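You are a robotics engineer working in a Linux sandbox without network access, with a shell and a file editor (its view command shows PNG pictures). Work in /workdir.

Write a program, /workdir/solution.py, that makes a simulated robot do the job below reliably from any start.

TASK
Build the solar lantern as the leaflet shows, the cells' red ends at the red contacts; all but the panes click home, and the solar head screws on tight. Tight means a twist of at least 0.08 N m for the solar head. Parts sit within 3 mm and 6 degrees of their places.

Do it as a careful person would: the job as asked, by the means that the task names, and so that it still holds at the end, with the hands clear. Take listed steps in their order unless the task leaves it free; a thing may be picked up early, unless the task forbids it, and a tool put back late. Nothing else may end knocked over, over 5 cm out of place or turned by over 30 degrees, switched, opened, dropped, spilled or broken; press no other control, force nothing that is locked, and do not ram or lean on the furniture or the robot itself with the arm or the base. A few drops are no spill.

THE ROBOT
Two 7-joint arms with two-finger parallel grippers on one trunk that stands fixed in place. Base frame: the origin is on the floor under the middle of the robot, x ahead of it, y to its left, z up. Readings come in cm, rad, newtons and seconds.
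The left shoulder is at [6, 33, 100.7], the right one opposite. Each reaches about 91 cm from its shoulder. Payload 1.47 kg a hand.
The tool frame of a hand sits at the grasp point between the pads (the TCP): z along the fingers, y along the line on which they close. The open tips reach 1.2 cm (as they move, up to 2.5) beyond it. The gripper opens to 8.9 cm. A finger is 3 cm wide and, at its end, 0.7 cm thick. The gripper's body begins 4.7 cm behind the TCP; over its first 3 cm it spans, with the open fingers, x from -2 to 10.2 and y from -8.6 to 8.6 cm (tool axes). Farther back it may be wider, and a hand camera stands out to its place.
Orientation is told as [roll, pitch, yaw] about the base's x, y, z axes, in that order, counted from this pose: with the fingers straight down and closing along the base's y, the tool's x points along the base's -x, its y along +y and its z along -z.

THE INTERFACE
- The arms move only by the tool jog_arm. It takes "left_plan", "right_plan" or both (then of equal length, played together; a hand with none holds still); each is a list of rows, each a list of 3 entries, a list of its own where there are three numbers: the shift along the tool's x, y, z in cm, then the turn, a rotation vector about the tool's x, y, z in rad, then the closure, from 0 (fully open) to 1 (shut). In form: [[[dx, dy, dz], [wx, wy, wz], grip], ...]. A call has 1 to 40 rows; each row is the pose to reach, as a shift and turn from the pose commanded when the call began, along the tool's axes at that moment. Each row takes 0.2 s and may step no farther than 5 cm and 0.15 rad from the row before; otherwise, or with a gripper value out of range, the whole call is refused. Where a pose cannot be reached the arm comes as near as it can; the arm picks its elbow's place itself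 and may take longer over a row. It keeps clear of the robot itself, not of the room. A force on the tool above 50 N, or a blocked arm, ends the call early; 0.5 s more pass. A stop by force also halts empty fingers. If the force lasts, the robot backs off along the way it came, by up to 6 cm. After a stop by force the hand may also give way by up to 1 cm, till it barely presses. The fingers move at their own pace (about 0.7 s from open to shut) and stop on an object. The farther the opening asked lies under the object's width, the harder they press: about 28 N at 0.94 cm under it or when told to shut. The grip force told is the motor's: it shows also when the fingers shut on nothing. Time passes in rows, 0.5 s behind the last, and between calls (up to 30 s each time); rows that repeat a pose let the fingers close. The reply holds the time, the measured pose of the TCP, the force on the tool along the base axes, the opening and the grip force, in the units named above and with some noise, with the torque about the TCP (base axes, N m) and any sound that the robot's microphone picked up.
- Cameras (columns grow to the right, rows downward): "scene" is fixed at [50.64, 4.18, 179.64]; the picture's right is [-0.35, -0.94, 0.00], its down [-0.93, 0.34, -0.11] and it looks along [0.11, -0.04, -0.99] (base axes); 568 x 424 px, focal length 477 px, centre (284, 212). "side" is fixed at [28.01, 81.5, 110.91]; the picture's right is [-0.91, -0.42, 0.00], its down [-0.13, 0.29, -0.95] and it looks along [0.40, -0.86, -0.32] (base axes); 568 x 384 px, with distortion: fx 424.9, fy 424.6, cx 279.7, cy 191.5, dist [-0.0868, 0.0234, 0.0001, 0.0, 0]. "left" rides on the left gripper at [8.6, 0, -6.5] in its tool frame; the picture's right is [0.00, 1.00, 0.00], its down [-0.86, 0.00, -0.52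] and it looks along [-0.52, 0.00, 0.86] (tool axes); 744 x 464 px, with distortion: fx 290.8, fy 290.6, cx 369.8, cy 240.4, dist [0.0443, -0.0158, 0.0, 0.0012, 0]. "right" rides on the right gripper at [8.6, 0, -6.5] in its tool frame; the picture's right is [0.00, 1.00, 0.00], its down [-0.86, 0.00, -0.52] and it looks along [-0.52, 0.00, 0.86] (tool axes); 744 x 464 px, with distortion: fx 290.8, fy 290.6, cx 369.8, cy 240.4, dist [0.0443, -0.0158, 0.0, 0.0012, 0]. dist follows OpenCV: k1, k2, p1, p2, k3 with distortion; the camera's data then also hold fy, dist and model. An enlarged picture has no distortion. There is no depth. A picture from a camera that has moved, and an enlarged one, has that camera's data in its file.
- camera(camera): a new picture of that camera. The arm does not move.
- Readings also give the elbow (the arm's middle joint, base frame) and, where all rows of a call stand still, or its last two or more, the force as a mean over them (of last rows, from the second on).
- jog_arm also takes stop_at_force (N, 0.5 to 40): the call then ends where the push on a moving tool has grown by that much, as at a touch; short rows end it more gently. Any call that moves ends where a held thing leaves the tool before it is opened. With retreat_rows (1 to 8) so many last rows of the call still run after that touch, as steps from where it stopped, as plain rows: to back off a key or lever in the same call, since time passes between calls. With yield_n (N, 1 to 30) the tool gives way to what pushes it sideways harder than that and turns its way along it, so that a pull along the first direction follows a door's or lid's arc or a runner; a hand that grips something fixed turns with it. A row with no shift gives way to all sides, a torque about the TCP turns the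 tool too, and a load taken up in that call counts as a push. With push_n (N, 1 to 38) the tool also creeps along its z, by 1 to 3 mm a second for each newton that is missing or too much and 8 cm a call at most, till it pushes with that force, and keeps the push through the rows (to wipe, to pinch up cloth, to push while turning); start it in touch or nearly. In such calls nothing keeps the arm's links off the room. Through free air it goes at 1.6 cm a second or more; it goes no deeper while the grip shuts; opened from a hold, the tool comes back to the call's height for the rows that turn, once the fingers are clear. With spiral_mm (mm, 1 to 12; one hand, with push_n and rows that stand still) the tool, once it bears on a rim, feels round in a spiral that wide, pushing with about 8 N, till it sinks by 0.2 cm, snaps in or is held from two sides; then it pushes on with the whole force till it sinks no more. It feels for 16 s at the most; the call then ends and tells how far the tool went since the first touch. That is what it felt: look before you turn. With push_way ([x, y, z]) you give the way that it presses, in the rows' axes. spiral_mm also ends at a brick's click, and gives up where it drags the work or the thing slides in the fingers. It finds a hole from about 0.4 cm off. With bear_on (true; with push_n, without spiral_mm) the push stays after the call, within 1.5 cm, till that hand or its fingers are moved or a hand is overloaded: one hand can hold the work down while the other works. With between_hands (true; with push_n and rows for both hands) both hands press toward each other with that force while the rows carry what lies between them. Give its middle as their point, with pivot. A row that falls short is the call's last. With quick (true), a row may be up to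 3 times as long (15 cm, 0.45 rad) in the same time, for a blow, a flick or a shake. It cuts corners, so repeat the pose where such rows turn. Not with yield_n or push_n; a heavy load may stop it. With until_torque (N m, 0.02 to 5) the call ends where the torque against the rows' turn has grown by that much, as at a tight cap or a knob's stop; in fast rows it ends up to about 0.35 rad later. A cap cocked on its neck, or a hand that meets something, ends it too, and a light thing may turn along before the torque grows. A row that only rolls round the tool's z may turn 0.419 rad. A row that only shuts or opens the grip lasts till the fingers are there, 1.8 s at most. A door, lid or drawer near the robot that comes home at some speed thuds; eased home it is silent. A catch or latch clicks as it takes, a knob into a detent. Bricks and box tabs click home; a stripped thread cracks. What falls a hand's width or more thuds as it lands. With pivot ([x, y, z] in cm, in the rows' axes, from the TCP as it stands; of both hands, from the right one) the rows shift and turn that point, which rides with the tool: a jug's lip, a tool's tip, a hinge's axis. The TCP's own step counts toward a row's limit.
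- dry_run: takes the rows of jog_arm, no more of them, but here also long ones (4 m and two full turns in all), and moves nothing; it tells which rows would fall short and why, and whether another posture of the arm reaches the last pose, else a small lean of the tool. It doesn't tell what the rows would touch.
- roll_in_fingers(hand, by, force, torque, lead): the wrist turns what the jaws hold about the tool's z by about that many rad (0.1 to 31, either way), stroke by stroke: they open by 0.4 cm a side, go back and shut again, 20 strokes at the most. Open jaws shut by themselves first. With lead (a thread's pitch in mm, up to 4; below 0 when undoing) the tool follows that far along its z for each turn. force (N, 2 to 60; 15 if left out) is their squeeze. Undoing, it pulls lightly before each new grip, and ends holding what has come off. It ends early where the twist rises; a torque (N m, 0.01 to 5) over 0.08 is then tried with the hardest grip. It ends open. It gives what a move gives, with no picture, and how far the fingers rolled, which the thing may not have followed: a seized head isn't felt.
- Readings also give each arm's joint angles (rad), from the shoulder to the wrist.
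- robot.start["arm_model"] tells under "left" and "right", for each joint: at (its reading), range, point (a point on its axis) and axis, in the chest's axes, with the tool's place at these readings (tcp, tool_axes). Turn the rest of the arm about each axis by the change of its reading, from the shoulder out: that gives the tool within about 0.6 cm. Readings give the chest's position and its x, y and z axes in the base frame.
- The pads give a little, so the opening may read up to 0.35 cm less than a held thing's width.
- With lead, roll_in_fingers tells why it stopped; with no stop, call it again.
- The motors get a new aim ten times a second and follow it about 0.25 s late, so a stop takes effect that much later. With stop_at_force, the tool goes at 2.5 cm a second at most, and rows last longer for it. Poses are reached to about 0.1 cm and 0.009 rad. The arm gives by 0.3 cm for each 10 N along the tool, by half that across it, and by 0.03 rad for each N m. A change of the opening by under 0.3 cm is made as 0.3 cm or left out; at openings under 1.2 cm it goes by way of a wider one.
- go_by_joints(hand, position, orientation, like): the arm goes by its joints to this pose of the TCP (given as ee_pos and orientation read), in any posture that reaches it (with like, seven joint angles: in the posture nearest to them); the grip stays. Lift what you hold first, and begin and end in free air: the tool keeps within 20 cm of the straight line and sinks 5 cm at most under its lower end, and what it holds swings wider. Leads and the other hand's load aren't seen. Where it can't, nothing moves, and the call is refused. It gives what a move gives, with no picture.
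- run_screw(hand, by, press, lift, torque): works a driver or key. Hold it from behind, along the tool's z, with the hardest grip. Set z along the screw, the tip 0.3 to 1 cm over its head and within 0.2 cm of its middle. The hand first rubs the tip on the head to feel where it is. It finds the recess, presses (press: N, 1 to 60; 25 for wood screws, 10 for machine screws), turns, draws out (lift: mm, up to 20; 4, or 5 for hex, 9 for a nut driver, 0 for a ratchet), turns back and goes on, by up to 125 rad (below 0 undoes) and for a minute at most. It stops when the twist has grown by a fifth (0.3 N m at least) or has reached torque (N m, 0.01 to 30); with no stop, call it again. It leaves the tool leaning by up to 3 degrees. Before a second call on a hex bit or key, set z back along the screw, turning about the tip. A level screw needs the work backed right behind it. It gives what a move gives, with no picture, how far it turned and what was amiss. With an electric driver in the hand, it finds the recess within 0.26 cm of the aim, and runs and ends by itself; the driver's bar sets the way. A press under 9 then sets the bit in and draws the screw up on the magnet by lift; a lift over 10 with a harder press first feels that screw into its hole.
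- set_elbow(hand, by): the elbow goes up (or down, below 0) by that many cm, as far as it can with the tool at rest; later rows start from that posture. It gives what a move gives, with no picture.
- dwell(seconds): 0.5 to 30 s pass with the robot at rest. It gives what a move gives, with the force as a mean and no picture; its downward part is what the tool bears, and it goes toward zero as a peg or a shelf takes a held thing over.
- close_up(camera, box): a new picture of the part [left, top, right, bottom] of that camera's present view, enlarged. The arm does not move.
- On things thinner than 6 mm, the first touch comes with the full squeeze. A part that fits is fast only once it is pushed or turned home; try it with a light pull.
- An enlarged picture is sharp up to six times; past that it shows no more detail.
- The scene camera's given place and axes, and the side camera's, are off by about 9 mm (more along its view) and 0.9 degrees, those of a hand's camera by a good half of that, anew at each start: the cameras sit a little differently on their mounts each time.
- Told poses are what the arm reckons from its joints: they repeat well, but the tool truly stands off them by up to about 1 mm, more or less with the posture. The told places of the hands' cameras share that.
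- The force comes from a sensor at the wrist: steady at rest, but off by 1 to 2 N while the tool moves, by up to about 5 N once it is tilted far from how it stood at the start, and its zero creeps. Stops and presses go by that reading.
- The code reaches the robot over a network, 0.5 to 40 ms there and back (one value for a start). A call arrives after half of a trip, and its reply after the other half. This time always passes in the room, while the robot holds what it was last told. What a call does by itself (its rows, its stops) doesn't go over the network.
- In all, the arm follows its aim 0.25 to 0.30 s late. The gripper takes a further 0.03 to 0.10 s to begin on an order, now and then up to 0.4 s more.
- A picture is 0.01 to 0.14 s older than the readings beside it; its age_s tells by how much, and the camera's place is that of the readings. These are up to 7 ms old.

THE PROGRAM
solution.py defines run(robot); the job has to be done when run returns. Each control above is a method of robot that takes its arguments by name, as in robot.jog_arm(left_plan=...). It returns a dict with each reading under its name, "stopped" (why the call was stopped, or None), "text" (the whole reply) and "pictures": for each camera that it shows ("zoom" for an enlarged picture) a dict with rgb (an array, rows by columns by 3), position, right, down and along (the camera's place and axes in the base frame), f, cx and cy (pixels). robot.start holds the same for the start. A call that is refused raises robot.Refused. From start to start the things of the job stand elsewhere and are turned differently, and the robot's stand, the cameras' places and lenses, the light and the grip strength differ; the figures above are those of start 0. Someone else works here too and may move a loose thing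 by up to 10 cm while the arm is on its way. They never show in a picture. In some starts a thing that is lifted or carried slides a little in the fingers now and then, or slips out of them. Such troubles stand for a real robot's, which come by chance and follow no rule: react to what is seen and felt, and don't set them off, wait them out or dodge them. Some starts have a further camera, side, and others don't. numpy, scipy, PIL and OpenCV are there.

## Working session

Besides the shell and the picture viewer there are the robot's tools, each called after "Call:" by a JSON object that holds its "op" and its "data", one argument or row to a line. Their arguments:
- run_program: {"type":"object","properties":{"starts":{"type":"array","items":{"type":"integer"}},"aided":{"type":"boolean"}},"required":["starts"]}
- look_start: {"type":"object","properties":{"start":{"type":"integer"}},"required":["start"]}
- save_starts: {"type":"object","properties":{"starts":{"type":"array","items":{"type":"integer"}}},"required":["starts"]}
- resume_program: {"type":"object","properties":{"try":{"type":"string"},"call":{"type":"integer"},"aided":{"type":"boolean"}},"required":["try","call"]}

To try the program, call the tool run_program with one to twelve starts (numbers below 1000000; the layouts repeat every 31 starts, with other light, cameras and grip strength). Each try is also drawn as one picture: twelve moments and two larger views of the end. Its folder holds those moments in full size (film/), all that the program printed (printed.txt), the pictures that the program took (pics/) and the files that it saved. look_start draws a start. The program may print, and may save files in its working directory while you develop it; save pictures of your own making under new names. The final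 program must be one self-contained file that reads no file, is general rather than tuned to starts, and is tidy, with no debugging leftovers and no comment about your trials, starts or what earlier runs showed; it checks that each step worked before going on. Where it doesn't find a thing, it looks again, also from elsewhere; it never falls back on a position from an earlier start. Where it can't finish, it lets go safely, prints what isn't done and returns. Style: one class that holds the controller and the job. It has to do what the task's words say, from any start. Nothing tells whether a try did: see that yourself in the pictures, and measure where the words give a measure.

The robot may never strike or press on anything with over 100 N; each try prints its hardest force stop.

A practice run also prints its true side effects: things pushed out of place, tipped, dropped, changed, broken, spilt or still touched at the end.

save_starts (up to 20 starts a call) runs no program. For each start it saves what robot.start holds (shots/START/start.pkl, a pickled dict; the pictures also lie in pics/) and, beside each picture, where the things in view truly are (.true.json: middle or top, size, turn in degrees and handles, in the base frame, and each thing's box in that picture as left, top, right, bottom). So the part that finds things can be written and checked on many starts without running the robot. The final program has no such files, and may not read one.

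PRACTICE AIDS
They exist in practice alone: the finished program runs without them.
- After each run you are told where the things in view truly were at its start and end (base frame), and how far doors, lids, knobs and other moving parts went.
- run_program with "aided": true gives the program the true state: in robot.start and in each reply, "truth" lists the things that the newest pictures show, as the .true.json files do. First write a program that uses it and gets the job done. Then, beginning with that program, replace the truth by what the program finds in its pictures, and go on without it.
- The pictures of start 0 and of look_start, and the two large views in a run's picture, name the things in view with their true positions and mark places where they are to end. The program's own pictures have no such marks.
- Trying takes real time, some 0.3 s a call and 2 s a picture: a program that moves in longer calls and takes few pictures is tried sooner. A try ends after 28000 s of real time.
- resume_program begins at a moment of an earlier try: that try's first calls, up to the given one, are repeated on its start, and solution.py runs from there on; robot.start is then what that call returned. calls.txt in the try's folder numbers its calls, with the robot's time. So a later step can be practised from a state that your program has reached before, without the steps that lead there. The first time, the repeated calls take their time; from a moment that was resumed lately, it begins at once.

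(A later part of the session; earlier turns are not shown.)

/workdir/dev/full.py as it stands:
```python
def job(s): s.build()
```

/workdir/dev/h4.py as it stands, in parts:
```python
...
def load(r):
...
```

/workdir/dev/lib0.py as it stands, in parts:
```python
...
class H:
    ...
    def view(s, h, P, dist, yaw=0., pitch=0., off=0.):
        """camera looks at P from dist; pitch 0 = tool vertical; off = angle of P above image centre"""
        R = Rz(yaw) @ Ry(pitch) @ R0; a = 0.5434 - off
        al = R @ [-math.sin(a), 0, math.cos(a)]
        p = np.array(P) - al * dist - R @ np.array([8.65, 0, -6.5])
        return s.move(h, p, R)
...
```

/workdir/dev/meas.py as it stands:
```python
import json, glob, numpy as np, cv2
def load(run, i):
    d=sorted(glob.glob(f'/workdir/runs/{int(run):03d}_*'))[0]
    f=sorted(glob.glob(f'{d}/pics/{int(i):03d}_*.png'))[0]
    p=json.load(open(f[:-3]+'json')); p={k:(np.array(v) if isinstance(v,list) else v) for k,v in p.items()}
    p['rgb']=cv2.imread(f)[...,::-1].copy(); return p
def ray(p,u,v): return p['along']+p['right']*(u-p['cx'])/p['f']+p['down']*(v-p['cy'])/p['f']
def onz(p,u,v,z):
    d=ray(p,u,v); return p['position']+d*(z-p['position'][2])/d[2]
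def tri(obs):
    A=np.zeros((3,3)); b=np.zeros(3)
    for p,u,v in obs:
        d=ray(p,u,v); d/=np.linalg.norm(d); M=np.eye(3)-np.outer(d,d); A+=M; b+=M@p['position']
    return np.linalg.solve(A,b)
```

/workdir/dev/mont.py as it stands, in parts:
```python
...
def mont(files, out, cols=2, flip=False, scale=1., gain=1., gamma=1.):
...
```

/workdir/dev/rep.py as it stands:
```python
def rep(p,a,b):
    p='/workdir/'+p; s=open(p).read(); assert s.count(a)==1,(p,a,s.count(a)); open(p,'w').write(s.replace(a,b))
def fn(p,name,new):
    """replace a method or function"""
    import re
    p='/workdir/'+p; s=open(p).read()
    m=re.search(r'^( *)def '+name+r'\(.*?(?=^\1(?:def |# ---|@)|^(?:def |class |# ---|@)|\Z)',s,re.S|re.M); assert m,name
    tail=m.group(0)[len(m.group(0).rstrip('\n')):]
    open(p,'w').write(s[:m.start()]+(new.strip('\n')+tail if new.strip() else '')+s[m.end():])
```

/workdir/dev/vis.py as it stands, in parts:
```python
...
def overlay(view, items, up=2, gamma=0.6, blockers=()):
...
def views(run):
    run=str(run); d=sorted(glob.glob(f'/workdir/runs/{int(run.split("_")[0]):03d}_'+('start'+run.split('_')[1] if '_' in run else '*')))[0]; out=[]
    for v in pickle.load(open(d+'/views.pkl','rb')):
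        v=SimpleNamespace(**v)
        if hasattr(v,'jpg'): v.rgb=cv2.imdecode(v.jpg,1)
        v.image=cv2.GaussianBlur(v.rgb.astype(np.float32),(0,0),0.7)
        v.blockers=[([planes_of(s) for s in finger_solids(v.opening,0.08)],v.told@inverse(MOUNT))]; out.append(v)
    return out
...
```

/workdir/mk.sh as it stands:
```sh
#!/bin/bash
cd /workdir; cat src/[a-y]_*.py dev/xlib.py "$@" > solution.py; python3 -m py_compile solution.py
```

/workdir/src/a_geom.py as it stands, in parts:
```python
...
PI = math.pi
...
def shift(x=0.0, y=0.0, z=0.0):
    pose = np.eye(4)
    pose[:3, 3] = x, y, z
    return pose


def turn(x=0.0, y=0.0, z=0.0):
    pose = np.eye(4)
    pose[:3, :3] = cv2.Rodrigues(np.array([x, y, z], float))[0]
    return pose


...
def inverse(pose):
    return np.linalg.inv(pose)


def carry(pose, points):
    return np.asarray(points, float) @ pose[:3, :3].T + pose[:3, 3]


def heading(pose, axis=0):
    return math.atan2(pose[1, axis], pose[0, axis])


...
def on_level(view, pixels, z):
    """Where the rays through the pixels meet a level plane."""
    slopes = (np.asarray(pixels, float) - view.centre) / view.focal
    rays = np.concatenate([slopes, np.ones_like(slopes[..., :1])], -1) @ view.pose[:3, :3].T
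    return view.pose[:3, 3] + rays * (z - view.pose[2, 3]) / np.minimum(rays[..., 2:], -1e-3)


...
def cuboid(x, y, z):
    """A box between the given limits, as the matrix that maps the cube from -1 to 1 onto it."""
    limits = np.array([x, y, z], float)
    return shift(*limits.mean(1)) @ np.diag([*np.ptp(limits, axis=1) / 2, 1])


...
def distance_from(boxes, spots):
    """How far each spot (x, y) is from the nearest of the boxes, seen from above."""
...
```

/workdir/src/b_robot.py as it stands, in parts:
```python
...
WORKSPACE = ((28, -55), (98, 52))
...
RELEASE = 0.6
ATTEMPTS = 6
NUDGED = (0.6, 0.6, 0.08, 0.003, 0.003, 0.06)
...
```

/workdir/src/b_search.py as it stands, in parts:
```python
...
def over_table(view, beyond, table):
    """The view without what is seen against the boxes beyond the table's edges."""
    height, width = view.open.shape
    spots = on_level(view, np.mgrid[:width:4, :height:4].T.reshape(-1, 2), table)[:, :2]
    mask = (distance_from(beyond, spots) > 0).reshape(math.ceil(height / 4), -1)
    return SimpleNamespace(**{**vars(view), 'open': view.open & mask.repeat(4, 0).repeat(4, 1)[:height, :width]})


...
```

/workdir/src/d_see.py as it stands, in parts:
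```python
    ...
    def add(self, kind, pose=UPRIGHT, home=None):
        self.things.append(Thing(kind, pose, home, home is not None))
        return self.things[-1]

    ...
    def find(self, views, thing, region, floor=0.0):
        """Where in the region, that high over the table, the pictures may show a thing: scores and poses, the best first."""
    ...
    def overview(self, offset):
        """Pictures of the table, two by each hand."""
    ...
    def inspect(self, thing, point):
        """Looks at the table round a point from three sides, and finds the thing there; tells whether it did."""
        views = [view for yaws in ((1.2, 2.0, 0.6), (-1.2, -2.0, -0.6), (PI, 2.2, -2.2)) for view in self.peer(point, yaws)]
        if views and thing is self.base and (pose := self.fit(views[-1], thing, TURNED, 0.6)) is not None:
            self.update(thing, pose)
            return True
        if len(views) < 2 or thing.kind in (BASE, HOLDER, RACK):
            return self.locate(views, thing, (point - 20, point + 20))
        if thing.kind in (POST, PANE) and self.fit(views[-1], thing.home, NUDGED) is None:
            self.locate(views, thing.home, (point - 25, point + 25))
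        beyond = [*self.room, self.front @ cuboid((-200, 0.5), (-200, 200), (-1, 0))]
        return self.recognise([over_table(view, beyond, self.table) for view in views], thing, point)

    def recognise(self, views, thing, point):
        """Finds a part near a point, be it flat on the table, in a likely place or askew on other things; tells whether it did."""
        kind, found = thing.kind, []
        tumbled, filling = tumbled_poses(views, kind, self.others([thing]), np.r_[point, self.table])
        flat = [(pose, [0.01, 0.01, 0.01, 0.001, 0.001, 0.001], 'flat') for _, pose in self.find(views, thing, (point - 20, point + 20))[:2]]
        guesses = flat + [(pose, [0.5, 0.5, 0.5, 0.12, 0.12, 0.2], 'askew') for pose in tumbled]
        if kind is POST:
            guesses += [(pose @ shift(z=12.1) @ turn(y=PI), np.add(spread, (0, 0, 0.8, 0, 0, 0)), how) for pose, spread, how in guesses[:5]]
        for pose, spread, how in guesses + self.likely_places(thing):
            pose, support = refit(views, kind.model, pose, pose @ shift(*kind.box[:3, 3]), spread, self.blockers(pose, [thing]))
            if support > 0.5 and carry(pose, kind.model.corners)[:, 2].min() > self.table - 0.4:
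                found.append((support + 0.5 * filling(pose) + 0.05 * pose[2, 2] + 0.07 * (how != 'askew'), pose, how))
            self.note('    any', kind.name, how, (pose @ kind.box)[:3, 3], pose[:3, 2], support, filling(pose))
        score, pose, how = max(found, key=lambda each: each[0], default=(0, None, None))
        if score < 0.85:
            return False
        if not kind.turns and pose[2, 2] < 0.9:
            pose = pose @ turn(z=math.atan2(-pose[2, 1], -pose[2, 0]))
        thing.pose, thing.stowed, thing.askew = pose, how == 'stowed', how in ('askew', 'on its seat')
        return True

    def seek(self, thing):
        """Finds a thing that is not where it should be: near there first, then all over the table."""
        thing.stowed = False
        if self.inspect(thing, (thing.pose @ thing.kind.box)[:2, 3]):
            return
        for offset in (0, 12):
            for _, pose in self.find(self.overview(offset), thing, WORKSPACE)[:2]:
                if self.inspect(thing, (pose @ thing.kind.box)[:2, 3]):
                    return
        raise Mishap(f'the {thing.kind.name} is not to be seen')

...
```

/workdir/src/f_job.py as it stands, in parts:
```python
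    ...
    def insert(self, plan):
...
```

```bash
cd /workdir; grep -v "cand\|zoomtext" runs/037_start16/log.txt | sed -n '/PICK base/,/PICK batt/p' | cut -c1-200 | head -24; echo; grep -v "cand\|zoomtext" runs/037_start10/log.txt | sed -n '/INJECT/,$p' | grep -v "go_b\| any " | cut -c1-200 | head -120
```

```text
PICK base right call 59 [71.04 -5.99 73.96] -> [59.   -5.   73.96] cost 1.22
    60 144s jog_ r [ 37.07 -33.98 113.03] F [ 0.3  0.3 -0.1] w 3.16 g 0.0 j3 -0.0  
    61 145s jog_ l [59.03 19.02 84.07] F [-0.2  0.   0. ] w 2.75 g 0.1 j3 0.0  
    62 147s go_b l [ 36.97  44.98 113.03] F [ 0.2 -0.1  0.2] w 2.75 g 0.1 j3 0.01  
    63 150s go_b r [66.24 -6.03 83.96] F [ 0.4  0.1 -0.3] w 3.16 g 0.1 j3 0.02  
    64 152s jog_ r [66.43 -5.93 82.45] F [ 0.1  0.1 -0.1] w 3.16 g 0.0 j3 0.02 {'stop_at_force': 8} 
      fit base [18] [-0.07  0.   -0.01 -0.   -0.    0.  ] 0.9
    66 153s jog_ r [66.26 -5.87 81.57] F [ 0.2 -0.2 -0.2] w 3.16 g 0.1 j3 0.02  
    67 155s jog_ r [66.34 -5.98 78.4 ] F [0.1 0.  0. ] w 3.16 g 0.1 j3 0.02 {'stop_at_force': 5} 
    68 156s jog_ r [66.34 -5.99 78.4 ] F [ 1.5  0.4 -0.2] w 1.8 g 28.4 j3 0.02  
    69 158s jog_ r [66.37 -5.95 82.55] F [-0.8 -0.6 -4.1] w 2.2 g 4.1 j3 0.03  
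    70 160s jog_ r [66.3  -5.92 79.09] F [ 0.3 -0.3 -1.7] w 1.8 g 27.8 j3 0.03 {'stop_at_force': 6} ['stopped in row 10 (right hand): touch']
    71 161s jog_ r [66.34 -5.97 79.09] F [ 0.2 -0.2 -0.3] w 2.35 g 0.0 j3 0.03  
    72 163s jog_ r [66.38 -5.99 83.15] F [ 0.3  0.  -0.6] w 2.35 g 0.1 j3 0.04  
  MISHAP 162.7 the base has slipped in the hand
    73 164s jog_ r [66.41 -5.9  86.15] F [ 0.1 -0.1 -0.2] w 2.35 g 0.1 j3 0.04  
  seek base [71.05 -5.87 74.04]
    74 169s go_b r [ 68.23 -10.27 100.74] F [0.5 0.1 0.2] w 2.35 g 0.0 j3 -0.09  
    75 170s jog_ r [ 68.19 -10.24 100.67] F [-0.1 -0.2 -0.3] w 8.84 g 0.1 j3 -0.09  
    77 177s go_b r [ 65.88  -4.81 100.7 ] F [-0.3  0.1 -0.1] w 8.84 g 0.1 j3 0.04  
    79 182s go_b r [ 71.71 -10.13 100.83] F [-0.4  0.  -0.2] w 8.84 g 0.1 j3 -0.01  
      fit base [21] [ 0.16  0.08 -0.07  0.   -0.   -0.01] 0.9
  seek found [71.11 -6.02 75.77] [-0.01  0.01  1.  ]  None
PICK base right call 80 [71.12 -6.03 73.97] -> [59.   -5.   73.96] cost 1.12

  MISHAP INJECT ('post', 0) 0.96 [62.14 -2.4  98.8 ] call 131
  MISHAP 261.5 dropped
    132 263s jog_ r [ 62.11  -2.42 101.8 ] F [-0.5  0.2  0. ] w 0.0 g 20.9 j3 -0.0  
  seek post [62.02 -2.4  73.98]
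    135 267s jog_ r [ 62.71  -7.59 100.66] F [-0.2  0.1  0.3] w 8.88 g 0.0 j3 -0.02  
      fit post holder [33] [ 0.09  0.1  -0.02  0.   -0.    0.  ] 0.98
  seek found [61.27 -1.98 83.49] [ 0.12 -0.07  0.99]  None
PICK post right call 140 [60.54 -1.54 77.5 ] -> [62.57 -1.49 76.15] cost 1.17
    141 292s jog_ r [ 66.77  -4.66 100.7 ] F [-0.4  0.   0.3] w 2.96 g 0.1 j3 -0.05  
      fit post [34] [ 0.08 -0.11 -0.   -0.01 -0.01  0.01] 0.3
  MISHAP 293.4 the post is not where it was
    144 295s jog_ r [61.93 -2.42 96.34] F [-0.2  0.5  0.1] w 2.96 g 0.1 j3 0.04  
  seek post [60.54 -1.54 77.5 ]
    146 299s jog_ r [ 61.99  -7.12 100.68] F [-0.6  0.4  0.3] w 8.88 g 0.1 j3 -0.02  
      fit post holder [37] [ 0.06  0.13 -0.05  0.   -0.   -0.  ] 0.98
  seek found [61.63 -1.93 83.46] [ 0.03 -0.02  1.  ]  None
PICK post right call 151 [61.45 -1.8  77.41] -> [62.57 -1.49 76.15] cost 1.1
    152 323s jog_ r [ 66.    -4.16 100.71] F [-0.2  0.2  0.3] w 3.03 g 0.1 j3 -0.05  
      fit post [38] [ 0.2   0.34  0.03  0.01  0.01 -0.01] 0.22
  MISHAP 325.5 the post is not where it was
    155 327s jog_ r [61.8  -2.05 96.35] F [-0.5  0.2  0.2] w 3.03 g 0.1 j3 0.05  
  seek post [61.45 -1.8  77.41]
    157 332s jog_ r [ 62.36  -7.07 100.72] F [-0.3  0.   0.1] w 8.88 g 0.1 j3 -0.02  
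      fit post holder [41] [ 0.03  0.15 -0.03  0.    0.   -0.  ] 0.98
  seek found [61.19 -1.96 83.44] [ 0.13 -0.08  0.99]  None
PICK post right call 162 [60.42 -1.48 77.46] -> [62.57 -1.49 76.15] cost 1.17
    163 357s jog_ r [ 66.37  -4.13 100.66] F [-0.6  0.3  0.7] w 2.96 g 0.1 j3 -0.07  
      fit post [42] [ 0.63  0.81  0.07  0.02 -0.05  0.01] 0.66
    166 360s jog_ r [62.43 -2.58 92.47] F [0.  0.  0.6] w 2.96 g 0.1 j3 -0.0  
    167 362s jog_ r [62.47 -2.58 89.14] F [-0.1  0.3  0.5] w 2.96 g 0.1 j3 0.0 {'stop_at_force': 5} 
    168 363s jog_ r [62.47 -2.58 89.17] F [-0.4  0.1  0.6] w 1.63 g 27.7 j3 -0.0  
    169 364s jog_ r [62.46 -2.56 93.17] F [ 0.   0.3 -0.2] w 1.63 g 28.4 j3 0.0  
    170 365s jog_ r [62.46 -2.57 93.39] F [-0.5  0.2  0.1] w 1.63 g 27.7 j3 0.0  
    172 368s jog_ r [62.68 -1.57 90.3 ] F [0.  0.1 0.8] w 1.59 g 28.2 j3 0.01 {'stop_at_force': 8} 
      fit base [43] [ 0.01  0.06 -0.17 -0.   -0.   -0.  ] 0.87
      fit post [43] [-0.    0.01 -0.04  0.    0.    0.01] 0.53
      fit post [43] [-0.36  0.01  0.08 -0.    0.12 -0.  ] 0.81
  align post [ 0.08  0.97  0.12  0.12  0.   -0.  ]
    174 370s jog_ r [63.14 -1.42 90.25] F [-0.3  0.   0.4] w 1.59 g 28.2 j3 0.03  
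      fit base [44] [ 0.04 -0.02  0.04 -0.   -0.    0.  ] 0.9
      fit post [44] [-0.01  0.   -0.01  0.    0.   -0.  ] 0.9
      fit post [44] [-0.    0.   -0.01  0.   -0.   -0.  ] 0.9
  align post [ 0.05 -0.15  0.04 -0.01 -0.    0.01]
    176 372s jog_ r [63.2  -1.45 90.17] F [-0.5  0.3  0.3] w 1.59 g 28.1 j3 0.03  
      fit base [45] [-0.01 -0.06 -0.06 -0.   -0.   -0.  ] 0.89
      fit post [45] [ 0. -0. -0. -0.  0. -0.] 0.86
      fit post [45] [ 0.02 -0.   -0.01 -0.   -0.   -0.  ] 0.87
  align post [-0.05 -0.01  0.02 -0.    0.    0.  ]
    178 376s jog_ r [63.18 -1.43 87.81] F [-1.5 -0.2  3.6] w 1.59 g 28.4 j3 0.03 {'stop_at_force': 4} 
  touch post [-0.02  0.05 -0.04]
    179 377s jog_ r [63.28 -1.4  87.71] F [-7.2 -3.7 20.4] w 1.59 g 27.6 j3 0.03 {'push_n': 20} ['heard: snap']
  press 20 [63.28 -1.4  87.71] heard: snap
    180 379s jog_ r [63.23 -1.41 87.71] F [-0.2  0.3  0.2] w 2.26 g 0.0 j3 0.03  
    181 381s jog_ r [63.21 -1.42 90.32] F [-0.3  0.4  0.3] w 2.26 g 0.1 j3 0.03  
      fit base [46] [ 0.03  0.09  0.01  0.   -0.   -0.  ] 0.83
STEP 182 fit_part post
PICK post right call 182 [ 47.26 -23.2   74.57] -> [ 62.59 -10.61  75.95] cost 0.86
    183 383s jog_ r [63.23 -1.42 90.32] F [-0.3  0.4  0.2] w 3.0 g 0.1 j3 0.03  
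    184 385s jog_ r [63.25 -1.41 94.11] F [-0.5  0.   0.2] w 3.03 g 0.0 j3 0.03  
    186 389s jog_ r [ 47.32 -23.23  90.54] F [-0.1  0.2  0.3] w 3.03 g 0.0 j3 0.02 {'stop_at_force': 8} 
      fit post [47] [ 0.13  0.07 -0.   -0.    0.   -0.  ] 0.91
    188 391s jog_ r [ 47.23 -22.98  89.64] F [-0.2  0.2  0.6] w 3.0 g 0.0 j3 0.02  
    189 393s jog_ r [ 47.19 -23.05  86.53] F [-0.2  0.   0.9] w 3.0 g 0.1 j3 0.02 {'stop_at_force': 5} 
    190 394s jog_ r [ 47.21 -23.04  86.62] F [-0.5  0.2  0.6] w 1.59 g 28.1 j3 0.02  
    191 396s jog_ r [ 47.2  -23.05  90.57] F [-0.3  0.   0. ] w 1.59 g 28.2 j3 0.02  
    192 396s jog_ r [ 47.17 -23.07  93.57] F [-0.5  0.5  0. ] w 1.59 g 27.7 j3 0.02  
    194 400s jog_ r [ 61.67 -11.71  93.9 ] F [-0.4 -0.2  1. ] w 2.63 g 0.1 j3 0.0  
    195 402s jog_ r [ 61.67 -11.71  93.9 ] F [-0.4  0.   0.9] w 0.0 g 21.2 j3 0.0  
  MISHAP INJECT ('post', 1) 0.94 [ 61.67 -11.71  93.9 ] call 195
  MISHAP 401.5 dropped
    196 403s jog_ r [ 61.71 -11.69  96.92] F [-0.2  0.3  0.4] w 0.0 g 21.5 j3 0.0  
  seek post [ 61.7  -11.7   73.97]
    199 407s jog_ r [ 61.72 -16.94 100.71] F [-0.2  0.4  0.4] w 8.88 g 0.2 j3 -0.02  
      fit post holder [51] [ 0.09  0.15 -0.    0.    0.    0.  ] 0.98
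  seek found [ 66.1  -16.72  74.74] [ 0.76 -0.64 -0.  ]  None
PICK post right call 204 [ 61.48 -12.82  74.75] -> [56.28 34.28 74.77] cost 29.89
    205 433s jog_ r [ 66.6   -9.88 100.74] F [-0.7  0.3  0.5] w 2.29 g 0.1 j3 -0.0  
    207 438s jog_ r [ 69.51 -19.57  81.07] F [-0.2  0.6  0.4] w 2.29 g 0.1 j3 0.06 {'stop_at_force': 8} 
      fit post [52] [-0.2   0.06  0.03 -0.   -0.02  0.  ] 0.9
    209 440s jog_ r [ 69.51 -19.37  80.76] F [0.9 0.3 5.5] w 2.29 g 0.5 j3 0.04  
    210 441s jog_ r [ 69.43 -19.38  80.74] F [0.1 0.2 1.5] w 2.29 g 0.4 j3 0.04 {'stop_at_force': 5} ['stopped in row 3 (right hand): touch']
  MISHAP 440.9 the fingers met something over the post
    211 442s jog_ r [ 69.36 -19.41  83.72] F [-0.5 -0.1  0. ] w 2.29 g 0.0 j3 0.06  
    212 443s jog_ r [ 69.38 -19.32  84.25] F [-0.2  0.   0. ] w 2.29 g 0.1 j3 0.06  
    215 451s jog_ l [ 48.01  21.07 106.93] F [-1.1  0.   0.8] w 8.88 g 0.0 j3 -0.0  
    221 460s jog_ r [ 65.99 -21.   107.  ] F [-0.5  0.5  0.6] w 8.84 g 0.0 j3 0.05  
    review base 0.86
    review roof 0.81
    review pane rack 0.73
    review pane 0.72
    review pane 0.81
    review pane 0.86
    review pane 0.68
    review post holder 0.88
    review post 0.82
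    review post 0.83
    review post 0.81
    review cell 0.8
    review cell 0.73
    review cell rest 1.0
    review solar head 0.87
PICK post right call 222 [ 61.36 -12.66  74.65] -> [56.28 34.28 74.77] cost 29.6
    223 467s jog_ r [ 65.99 -21.   107.  ] F [-0.4  0.5  0.5] w 2.33 g 0.0 j3 0.05  
    225 472s jog_ r [ 69.38 -19.4   80.88] F [-0.4  0.3  0.4] w 2.33 g 0.0 j3 0.04 {'stop_at_force': 8} 
      fit post [56] [-0.01  0.02  0.01  0.    0.01  0.  ] 0.92
    227 473s jog_ r [ 69.57 -19.34  80.73] F [-0.3  0.4  7.6] w 2.41 g 1.8 j3 0.04  
    228 475s jog_ r [ 69.58 -19.31  80.73] F [-0.3  0.5  1.4] w 2.33 g 0.1 j3 0.04 {'stop_at_force': 5} ['stopped in row 3 (right hand): touch']
  MISHAP 474.6 the fingers met something over the post
    229 476s jog_ r [ 69.41 -19.4   83.66] F [-0.4  0.1 -0.1] w 2.33 g 0.1 j3 0.05  
    230 477s jog_ r [ 69.41 -19.39  84.24] F [-0.3  0.3  0.3] w 2.33 g 0.1 j3 0.05  
    238 492s jog_ r [ 66.05 -21.   106.95] F [-1.   0.7  1. ] w 8.88 g 0.1 j3 0.06  
    review base 0.78
    review roof 0.74
    review pane rack 0.66
    review pane 0.69
    review pane 0.82
    review pane 0.86
    review pane 0.38
    review post holder 0.9
    review post 0.8
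```

```bash
cd /workdir; cat dev/cs.py; grep -v "zoomtext" runs/037_start29/log.txt | sed -n "/INJECT ('post', 2)/,\$p" | grep -v "go_b\|jog_" | cut -c1-200 | head -40
```

```text
"""cs.py RUN_START:case ... : runs recognise (and the planner) again on saved cases"""
import sys; ARGS=sys.argv[1:]; sys.argv=['x']
exec(open('/workdir/dev/t1.py').read().split("\nif __name__")[0])
import os
def restore(f,S):
    S=dict(S); T=S.pop('things'); vars(f).update(S)
    f.things=[Thing(K[k],p,None,st_,seat=se,aim=a) for k,p,h,st_,se,a in T]
    for t,r in zip(f.things,T): t.home=None if r[2] is None else f.things[r[2]]
    f.base=f.things[0]
    for h in HANDS: f.q[h]=f.posture(h,PARK[h])
def overlay(view,model,pose):
    im=cv2.resize(np.clip(255*(view.rgb[...,::-1]/255.)**.7,0,255).astype(np.uint8),None,fx=2,fy=2,interpolation=cv2.INTER_CUBIC)
    e=seen_edges(view,model,pose,view.blockers)
    if len(e):
        for (u,v),m in zip(project(view,carry(pose,e[:,:3]))[0],edge_errors(view,e,pose,0.02)[1]): cv2.circle(im,(int((u*2+.5)*16),int((v*2+.5)*16)),12,(0,255,0) if m>.3 else (0,0,255),-1,cv2.LINE_AA,4)
    return im
ims=[]
for a in ARGS:
    r,ks=a.split(':'); d=glob.glob(f'/workdir/runs/{int(r.split("_")[0]):03d}_start{r.split("_")[1]}')[0]; C=pickle.load(open(d+'/cases.pkl','rb'))
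    for k in map(int,ks.split(',')):
        c=C[k]; f=F(st); restore(f,c['state']); t=f.things[c['thing']]; N=[]; f.note=lambda *a: N.append(a)
        V=[over_table(v,[*f.room,f.front@cuboid((-200,0.5),(-200,200),(-1,0))],f.table) for v in load_views(d,c['ids'],f.table)]
        t0=time.time(); ok=f.recognise(V,t,c['point']); mid=(t.pose@t.kind.box)[:3,3]
        tr=sorted([o for o in c['truth'] or [] if t.kind.name.split()[-1] in o['name'].split()[-1]],key=lambda o:np.linalg.norm(o['centre'][:2]-c['point']))
        print(r,k,t.kind.name,ok,mid,t.pose[:3,2],'askew'*t.askew,[(o['centre'],o['tilt']) for o in tr[:2]],f'{time.time()-t0:.0f}s')
        if os.environ.get('V'):
            for n in sorted([n for n in N if 'any' in n[0]],key=lambda n:-n[-1]-n[-2])[:int(os.environ['V'])]: print('     ',*[np.round(x,2) if not isinstance(x,str) else x for x in n[2:]])
        if os.environ.get('P') and ok:
            seats=[s for kd,ss in STEPS if kd is t.kind for s in ss if not any(np.linalg.norm((s-o.seat)[:2,3])<1 for o in f.lantern() if o.kind is kd)]
            seat=max(seats,key=lambda s:(f.base.pose@s)[0,3]); t0=time.time(); keep=t.pose
            for o in f.things:
                if o.kind is t.kind and o is not t and o.seat is None: o.kind=SimpleNamespace(**vars(o.kind))
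            try: f.fit_part(t.kind,seats); print('     plan',f.log,f'{time.time()-t0:.0f}s')
            except Mishap as m: print('     NOPLAN',f.log,str(m)[-30:],f'{time.time()-t0:.0f}s')
            t.pose=keep
        for v in V[:3]+V[:3-len(V)]*(len(V)<3):
            im=overlay(v,t.kind.model,t.pose); c_=np.clip(project(v,mid if ok else np.r_[c['point'],78])[0]*2,150,np.array(im.shape[1::-1])-150).astype(int); ims.append(im[c_[1]-150:c_[1]+150,c_[0]-150:c_[0]+150].copy())
cv2.imwrite('/workdir/view/m.png',np.vstack([np.hstack((ims+[ims[0]*0]*6)[k:k+6]) for k in range(0,len(ims),6)]))
  MISHAP INJECT ('post', 2) 0.35 [ 61.88 -30.73  93.44] call 243
  MISHAP 474.0 dropped
  seek post [ 61.82 -30.75  73.98]
      fit post holder [58] [ 0.03  0.07 -0.03  0.    0.   -0.  ] 0.99
      cand post [ 68.28 -49.18  74.77] 0.34 0.71
      cand post [ 65.41 -49.18  74.77] 0.34 0.7
      cand post [ 61.96 -49.19  74.77] 0.33 0.7
      cand post [ 73.24 -48.72  74.77] 0.27 0.68
      any post flat [ 74.33 -49.15  74.76] [ 1.    0.01 -0.  ] 0.34 0.45
      any post flat [ 71.46 -49.16  74.76] [1. 0. 0.] 0.35 0.43
      any post askew [ 74.99 -48.81  74.49] [1.   0.   0.03] 0.36 0.51
      any post askew [ 74.09 -49.23  74.11] [-1.   -0.   -0.01] 0.44 0.49
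      any post askew [ 75.05 -49.55  74.23] [-1.   -0.04 -0.04] 0.43 0.32
      any post askew [ 72.97 -49.18  74.02] [-1. -0.  0.] 0.5 0.51
      any post askew [ 70.06 -49.17  74.06] [ 1.   -0.   -0.02] 0.47 0.46
      any post askew [ 72.92 -48.93  75.4 ] [ 1.   -0.   -0.01] 0.48 0.33
      any post askew [ 71.38 -49.17  74.07] [ 1.   -0.   -0.03] 0.5 0.59
      any post askew [ 71.49 -49.72  73.94] [-1. -0.  0.] 0.51 0.36
      any post flat [ 74.27 -49.15  74.76] [-1.   -0.01 -0.  ] 0.32 0.55
      any post flat [ 71.32 -49.16  74.76] [-1. -0. -0.] 0.33 0.49
      any post askew [ 74.92 -48.8   74.47] [-1.   -0.   -0.03] 0.41 0.49
      any post askew [ 73.01 -49.18  74.16] [ 1.   -0.01 -0.06] 0.47 0.49
      any post askew [ 73.36 -49.71  73.93] [ 1.   -0.   -0.01] 0.53 0.29
      any post stowed [ 61.24 -33.45  80.65] [-0.01  0.01  1.  ] 0.33 0.02
      any post stowed [ 61.69 -28.77  80.6 ] [-0.    0.03  1.  ] 0.47 0.19
      any post stowed [ 62.16 -23.84  80.74] [-0.01  0.    1.  ] 0.19 -0.01
      any post stowed [ 62.65 -19.23  80.59] [-0.01  0.01  1.  ] 0.2 -0.0
      any post on its seat [59.65  4.34 83.44] [-0.03  0.01  1.  ] 0.27 0.0
      cand post [ 89.87 -49.16  74.78] 0.45 0.83
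      cand post [ 86.44 -49.06  74.78] 0.44 0.81
      cand post [ 82.19 -49.14  74.78] 0.4 0.81
      cand post [ 78.11 -49.22  74.78] 0.42 0.77
      cand post [ 59.17 -48.25  74.78] 0.25 0.66
      cand post [ 69.14 -48.16  74.78] 0.3 0.65
      cand post [ 89.44 -48.52  74.78] 0.3 0.65
      cand post [ 62.35 -48.51  74.78] 0.24 0.64
      fit post holder [68] [-0.05  0.18  0.03 -0.    0.   -0.  ] 0.88
      cand post [ 57.63 -48.63  74.78] 0.23 0.52
      cand post [ 55.16 -48.67  74.78] 0.24 0.5
      cand post [ 62.38 -49.38  74.78] 0.28 0.5
```

```bash
cd /workdir; python3 - <<'E'
import sys; sys.path.insert(0,'dev')
from vis import *
import pickle
C=pickle.load(open('runs/037_start29/cases.pkl','rb')); print([(c['ids'],c['point']) for c in C][:6])
V=views('37_29')
mont.mont([overlay(V[i],[],gamma=.7) for i in (56,57,58)],'/workdir/view/m.png',2)
c=[c for c in C if 58 in c['ids']][0]; print(c['state']['room'][0], c['state']['front'])
E
```

```text
[([25, 26, 27], array([ 79.688, -14.777])), ([38, 39, 40], array([ 65.194, -15.041])), ([47, 48, 49], array([ 66.307, -16.675])), ([56, 57, 58], array([ 61.809, -30.747])), ([66, 67, 68], array([ 75.177, -48.552])), ([69, 70, 71], array([ 61.809, -30.747]))]
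[[  0.    -80.      0.     65.   ]
 [  9.55    0.      0.    -59.25 ]
 [  0.      0.     80.     83.873]
 [  0.      0.      0.      1.   ]] [[ 1.     0.     0.    54.7  ]
 [ 0.     1.     0.     5.   ]
 [ 0.     0.     1.    73.873]
 [ 0.     0.     0.     1.   ]]
```

View /workdir/view/m.png

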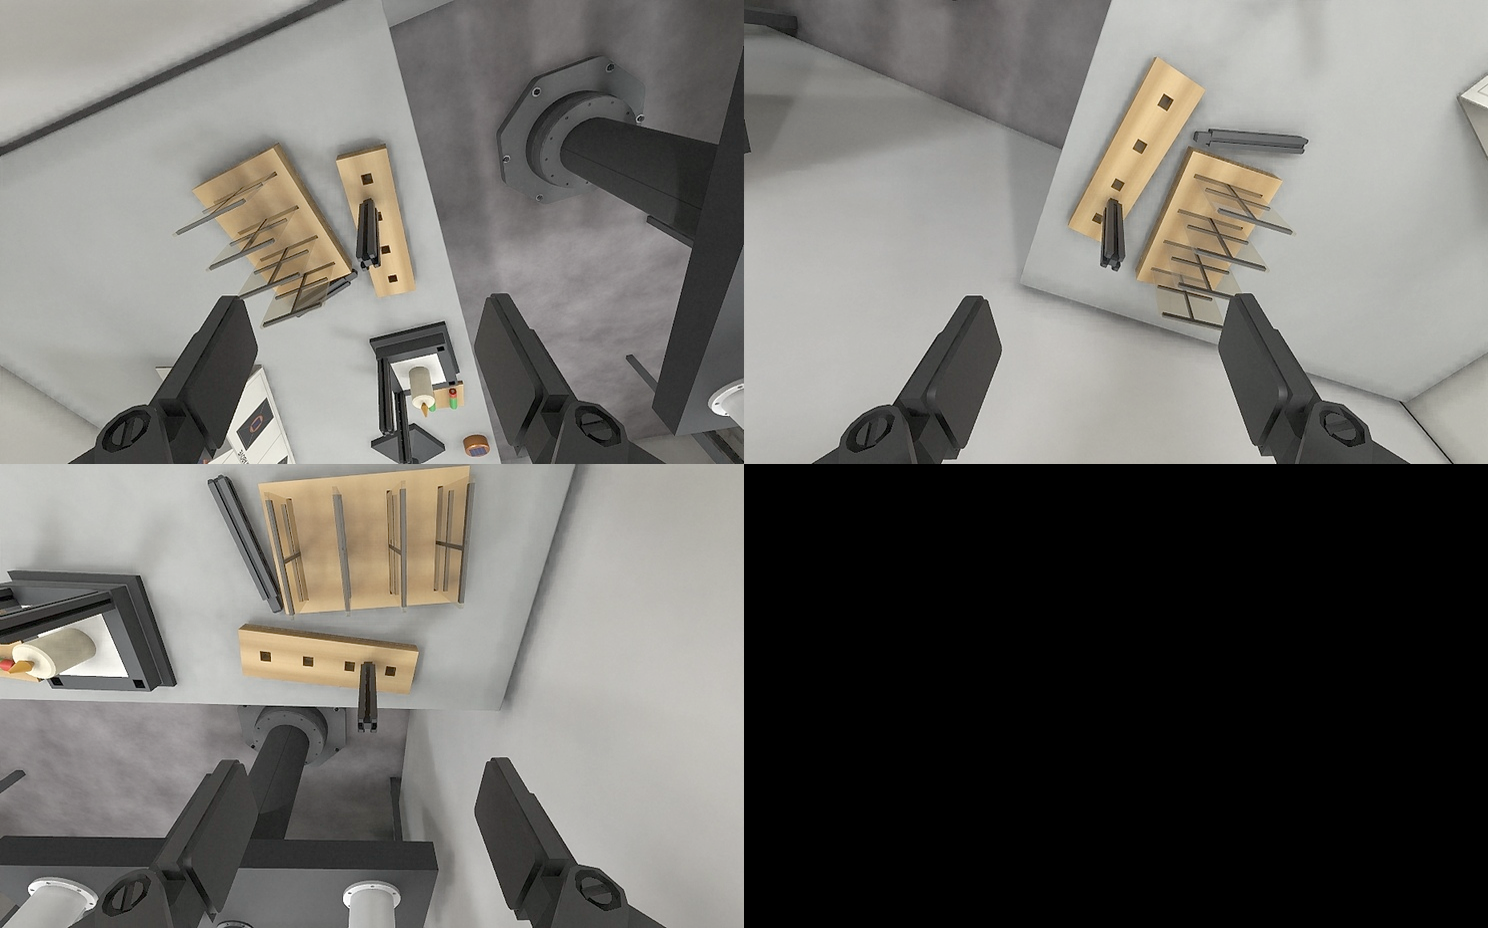

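```bash
cd /workdir; python3 - <<'E'
import sys; sys.path.insert(0,'dev')
from rep import *
fn('src/b_search.py','over_table','''def over_table(view, front, room):
    """The view without what is seen against the floor, against the room's boxes or against the shadows at their feet."""
    height, width = view.open.shape
    spots = on_level(view, np.mgrid[:width:4, :height:4].T.reshape(-1, 2), front[2, 3])
    mask = ((distance_from(room, spots[:, :2]) > 2) & (carry(inverse(front), spots)[:, 0] > 0.5)).reshape(math.ceil(height / 4), -1)
    return SimpleNamespace(**{**vars(view), 'open': view.open & mask.repeat(4, 0).repeat(4, 1)[:height, :width]})
''')
rep('src/d_see.py','''        beyond = [*self.room, self.front @ cuboid((-200, 0.5), (-200, 200), (-1, 0))]
        return self.recognise([over_table(view, beyond, self.table) for view in views], thing, point)''','''        return self.recognise([over_table(view, self.front, self.room) for view in views], thing, point)''')
rep('src/d_see.py','''            for _, pose in self.find(self.overview(offset), thing, WORKSPACE)[:2]:''','''            views = [over_table(view, self.front, self.room) for view in self.overview(offset)]
            for _, pose in self.find(views, thing, WORKSPACE)[:2]:''')
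rep('dev/cs.py','over_table(v,[*f.room,f.front@cuboid((-200,0.5),(-200,200),(-1,0))],f.table)','over_table(v,f.front,f.room)')
E
head -20 dev/t1.py; ./mk.sh dev/full.py; (V=3 python3 dev/cs.py 37_29:3,2 37_10:0,1,2 )
```

```text
import sys; args=sys.argv[1:]; sys.argv=['x']
exec(open('/workdir/dev/fake.py').read().split("if __name__")[0])
st=pickle.load(open('/workdir/shots/0/start.pkl','rb'))
def load_views(d,ids,table):
    D=pickle.load(open(d+'/views.pkl','rb')); V=[]
    for i in ids:
        v=D[i]; p=dict(rgb=cv2.imdecode(v['jpg'],1),f=v['focal'],cx=v['centre'][0],cy=v['centre'][1])
        V.append(make_view(p,v['hand'],v['told'],inverse(v['told'])@v['pose'],v['opening'],table)); V[-1].rgb=p['rgb']; V[-1].things=v['things']
    return V
if __name__=='__main__':
  for run,ids,name,p in [('026_start25',[173,174,175],'pane',(59.4,-10)),('026_start4',[245,251,252],'post',(54,-34.8))]:
    d='/workdir/runs/'+run; f=F(st); f.note=lambda *a: print(*[np.round(x,2) if not isinstance(x,str) else x for x in a])
    W=pickle.load(open(d+'/world.pkl','rb')); V=load_views(d,ids,74.); f.world(dict(W,things=V[0].things))
    for t in f.things:
        if t.kind in (POST,PANE): t.home=[o for o in f.things if o.kind is (HOLDER if t.kind is POST else RACK)][0]
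    t=min([t for t in f.things if t.kind.name==name],key=lambda t:np.linalg.norm(t.pose[:2,3]-p)); t.stowed=False
    V=[over_table(v,[*f.room,f.front@cuboid((-200,0.5),(-200,200),(-1,0))],74) for v in V]
    t0=time.time(); print(f.recognise(V,t,np.array(p)),t.askew,time.time()-t0)
37_29 3 post True [ 61.86 -30.71  82.21] [-0.  0.  1.] askew [] 13s
      askew [ 61.86 -30.71  82.21] [-0.  0.  1.] 0.88 0.52
      askew [ 61.85 -30.72  82.45] [-0.   -0.01  1.  ] 0.8 0.52
      askew [ 61.88 -30.94  82.21] [-0.    0.04  1.  ] 0.75 0.5
37_29 2 post True [ 73.01 -18.83  74.77] [0.95 0.32 0.  ]  [] 14s
      askew [ 73.02 -18.84  74.75] [0.95 0.33 0.  ] 0.88 0.75
      askew [ 73.02 -18.84  74.75] [0.95 0.33 0.  ] 0.87 0.75
      flat [ 73.01 -18.83  74.77] [0.95 0.32 0.  ] 0.87 0.74
37_10 0 post True [61.71 -2.26 83.51] [ 0.04 -0.03  1.  ] askew [] 13s
      askew [61.18 -1.91 83.02] [ 0.08 -0.05  1.  ] 0.61 0.54
      askew [61.71 -2.26 83.51] [ 0.04 -0.03  1.  ] 0.63 0.5
      askew [61.56 -1.98 83.52] [ 0.06 -0.03  1.  ] 0.59 0.54
37_10 1 post True [62.   -2.09 83.74] [ 0.02 -0.09  1.  ] askew [] 13s
      askew [61.95 -1.4  83.54] [ 0.01 -0.2   0.98] 0.59 0.64
      askew [62.   -2.09 83.74] [ 0.02 -0.09  1.  ] 0.65 0.53
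      askew [61.83 -2.18 83.34] [ 0.02 -0.06  1.  ] 0.55 0.55
37_10 2 post True [61.94 -1.37 83.29] [ 0.01 -0.2   0.98] askew [] 12s
      askew [61.94 -1.37 83.29] [ 0.01 -0.2   0.98] 0.55 0.61
      askew [61.65 -1.28 83.68] [ 0.04 -0.21  0.98] 0.5 0.64
      askew [61.88 -1.16 83.71] [ 0.02 -0.24  0.97] 0.5 0.63
```

View /workdir/view/m.png

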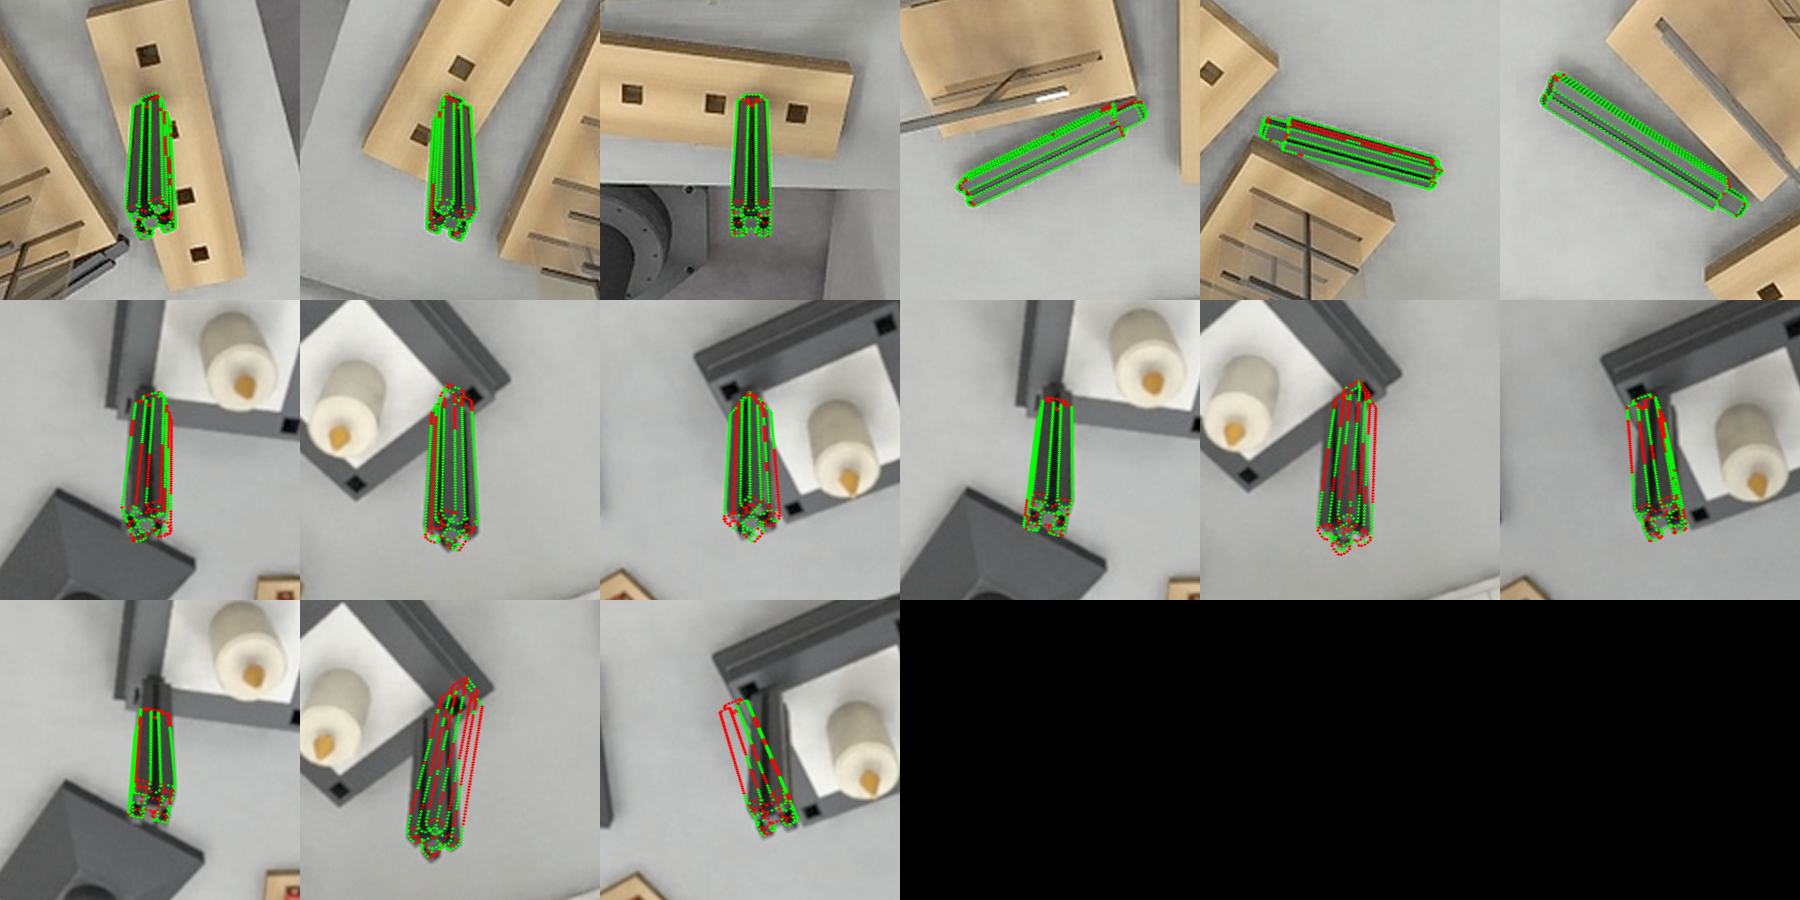

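```bash
cd /workdir; python3 - <<'E'
import sys; sys.path.insert(0,'dev')
from rep import *
rep('src/d_see.py','''            guesses += [(pose @ shift(z=12.1) @ turn(y=PI), np.add(spread, (0, 0, 0.8, 0, 0, 0)), how) for pose, spread, how in guesses[:5]]
''','''            guesses += [(pose @ shift(z=12.1) @ turn(y=PI), np.add(spread, (0, 0, 0.8, 0, 0, 0)), how) for pose, spread, how in guesses[:5]]
            guesses += [(shift(*carry(pose, (0, 0, 10))) @ turn(z=heading(pose)) @ shift(z=-10), [0.5, 0.5, 0.8, 0.01, 0.01, 0.5], 'askew')
                        for pose in tumbled[:4] if pose[2, 2] > 0.9]
''')
rep('src/b_robot.py','ATTEMPTS = 6','ATTEMPTS = 8')
E
./mk.sh dev/full.py; (V=2 python3 dev/cs.py 37_10:0,1,2 37_22:0,1 )
```

```text
37_10 0 post True [62.   -2.46 83.45] [0. 0. 1.] askew [] 9s
      askew [62.   -2.46 83.45] [0. 0. 1.] 0.79 0.52
      askew [62.   -2.46 83.45] [0. 0. 1.] 0.79 0.52
37_10 1 post True [61.98 -2.49 83.45] [0.01 0.   1.  ] askew [] 12s
      askew [61.98 -2.49 83.45] [0.01 0.   1.  ] 0.82 0.52
      askew [61.98 -2.49 83.45] [0.01 0.   1.  ] 0.81 0.52
37_10 2 post True [62.01 -2.5  83.45] [0. 0. 1.] askew [] 12s
      askew [62.01 -2.5  83.45] [0. 0. 1.] 0.79 0.52
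      askew [62.03 -2.51 83.62] [ 0.01 -0.    1.  ] 0.75 0.51
37_22 0 post True [60.67 -7.94 79.85] [ 0.    0.01 -1.  ] askew [] 13s
      askew [60.67 -7.94 79.85] [ 0.    0.01 -1.  ] 0.74 0.64
      askew [60.41 -7.96 79.59] [ 0.06  0.03 -1.  ] 0.66 0.64
37_22 1 post True [ 44.81 -25.38  79.76] [0. 0. 1.] askew [] 13s
      askew [ 44.81 -25.38  79.76] [0. 0. 1.] 0.88 0.86
      askew [ 44.81 -25.38  79.76] [0.   0.01 1.  ] 0.87 0.86
```

```bash
cd /workdir; python3 - <<'E'
import sys; sys.path.insert(0,'dev')
from rep import *
rep('src/d_see.py','''            guesses += [(shift(*carry(pose, (0, 0, 10))) @ turn(z=heading(pose)) @ shift(z=-10), [0.5, 0.5, 0.8, 0.01, 0.01, 0.5], 'askew')
                        for pose in tumbled[:4] if pose[2, 2] > 0.9]
''','''            tops = [shift(*carry(pose, (0, 0, 6 + 4 * pose[2, 2]))) @ turn(z=heading(pose)) for pose in tumbled[:4] if abs(pose[2, 2]) > 0.9]
            guesses += [(top @ shift(z=-10), [0.5, 0.5, 0.8, 0.01, 0.01, 0.5], 'askew') for top in tops]
''')
E
./mk.sh dev/full.py; (V=5 python3 dev/cs.py 37_22:0,2 37_27:0,1,2 37_3:0 ) &  (V=2 python3 dev/cs.py 37_16:0,1,2 37_29:1 > /tmp/o2.txt); wait; cat /tmp/o2.txt
```

```text
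37_22 0 post True [60.67 -7.95 79.85] [ 0. -0.  1.] askew [] 19s
      askew [60.66 -7.95 79.84] [ 0. -0.  1.] 0.84 0.54
      askew [60.67 -7.95 79.85] [ 0. -0.  1.] 0.84 0.54
      askew [60.67 -7.95 79.85] [ 0. -0.  1.] 0.84 0.54
      askew [60.67 -7.94 79.85] [ 0.    0.01 -1.  ] 0.74 0.64
      askew [60.41 -7.96 79.59] [ 0.06  0.03 -1.  ] 0.66 0.64
37_22 2 post True [ 38.69 -34.2   82.07] [-0. -0.  1.] askew [] 16s
      askew [ 38.69 -34.2   82.07] [-0. -0.  1.] 0.84 0.63
      askew [ 38.67 -34.21  82.06] [ 0. -0.  1.] 0.82 0.63
      askew [ 38.67 -34.21  82.05] [-0. -0.  1.] 0.82 0.63
      askew [ 38.67 -34.21  82.07] [ 0. -0.  1.] 0.82 0.63
      askew [ 38.67 -34.21  82.07] [ 0. -0.  1.] 0.82 0.6
37_27 0 post True [ 53.24 -21.57  82.08] [0. 0. 1.] askew [] 19s
      askew [ 53.24 -21.57  82.08] [0. 0. 1.] 0.83 0.67
      askew [ 53.24 -21.57  82.09] [ 0. -0.  1.] 0.83 0.65
      askew [ 53.24 -21.57  82.09] [ 0. -0.  1.] 0.83 0.65
      askew [ 53.34 -21.5   82.37] [0.01 0.   1.  ] 0.68 0.68
      askew [ 52.99 -21.26  82.28] [-0.  0.  1.] 0.72 0.63
37_27 1 post True [ 52.8  -16.23  79.92] [ 0. -0.  1.] askew [] 21s
      askew [ 52.8  -16.23  79.92] [ 0. -0.  1.] 0.83 0.93
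      askew [ 52.81 -16.24  79.91] [0. 0. 1.] 0.82 0.93
      askew [ 52.81 -16.23  79.91] [0. 0. 1.] 0.82 0.93
      askew [ 52.81 -16.24  79.91] [0. 0. 1.] 0.82 0.93
      askew [ 52.81 -16.24  79.9 ] [0. 0. 1.] 0.84 0.91
37_27 2 post True [ 65.5  -27.7   77.25] [-0.99  0.15 -0.01] askew [] 11s
      askew [ 65.5  -27.7   77.25] [-0.99  0.15 -0.01] 0.71 0.54
      askew [ 65.71 -27.56  77.39] [ 0.98 -0.17 -0.07] 0.71 0.49
      askew [ 65.49 -27.86  77.27] [-0.99  0.16 -0.03] 0.64 0.54
      askew [ 65.54 -27.67  77.16] [ 0.99 -0.16  0.  ] 0.76 0.41
      askew [ 65.52 -27.49  77.66] [ 0.98 -0.13  0.12] 0.72 0.42
37_3 0 post True [ 54.47 -18.2   79.94] [-0.  0.  1.] askew [] 17s
      askew [ 54.47 -18.2   79.94] [-0.  0.  1.] 0.83 0.76
      askew [ 54.47 -18.2   80.37] [ 0.01 -0.01 -1.  ] 0.79 0.79
      askew [ 54.48 -18.21  80.53] [ 0. -0. -1.] 0.8 0.76
      askew [ 54.48 -18.21  79.97] [0.   0.01 1.  ] 0.84 0.72
      askew [ 54.48 -18.19  80.09] [-0.    0.01  1.  ] 0.81 0.73
37_16 0 post True [ 63.26 -20.37  79.86] [ 0. -0.  1.] askew [] 20s
      askew [ 63.26 -20.37  79.86] [ 0. -0.  1.] 0.82 0.93
      askew [ 63.26 -20.37  79.86] [ 0. -0.  1.] 0.82 0.93
37_16 1 post True [ 55.8  -21.04  74.76] [-0.14 -0.99 -0.  ]  [] 18s
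      askew [ 55.8  -21.02  74.75] [-0.14 -0.99  0.01] 0.9 0.94
      askew [ 55.81 -21.06  74.79] [-0.14 -0.99 -0.  ] 0.89 0.95
37_16 2 post True [ 60.67 -18.5   79.86] [-0.  0.  1.] askew [] 20s
      askew [ 60.67 -18.5   79.86] [-0.  0.  1.] 0.87 0.92
      askew [ 60.67 -18.5   79.86] [-0.  0.  1.] 0.86 0.92
37_29 1 post True [ 65.14 -15.23  79.99] [0. 0. 1.] askew [] 19s
      askew [ 65.14 -15.23  79.99] [0. 0. 1.] 0.88 0.74
      askew [ 65.14 -15.23  79.98] [0. 0. 1.] 0.88 0.73
```

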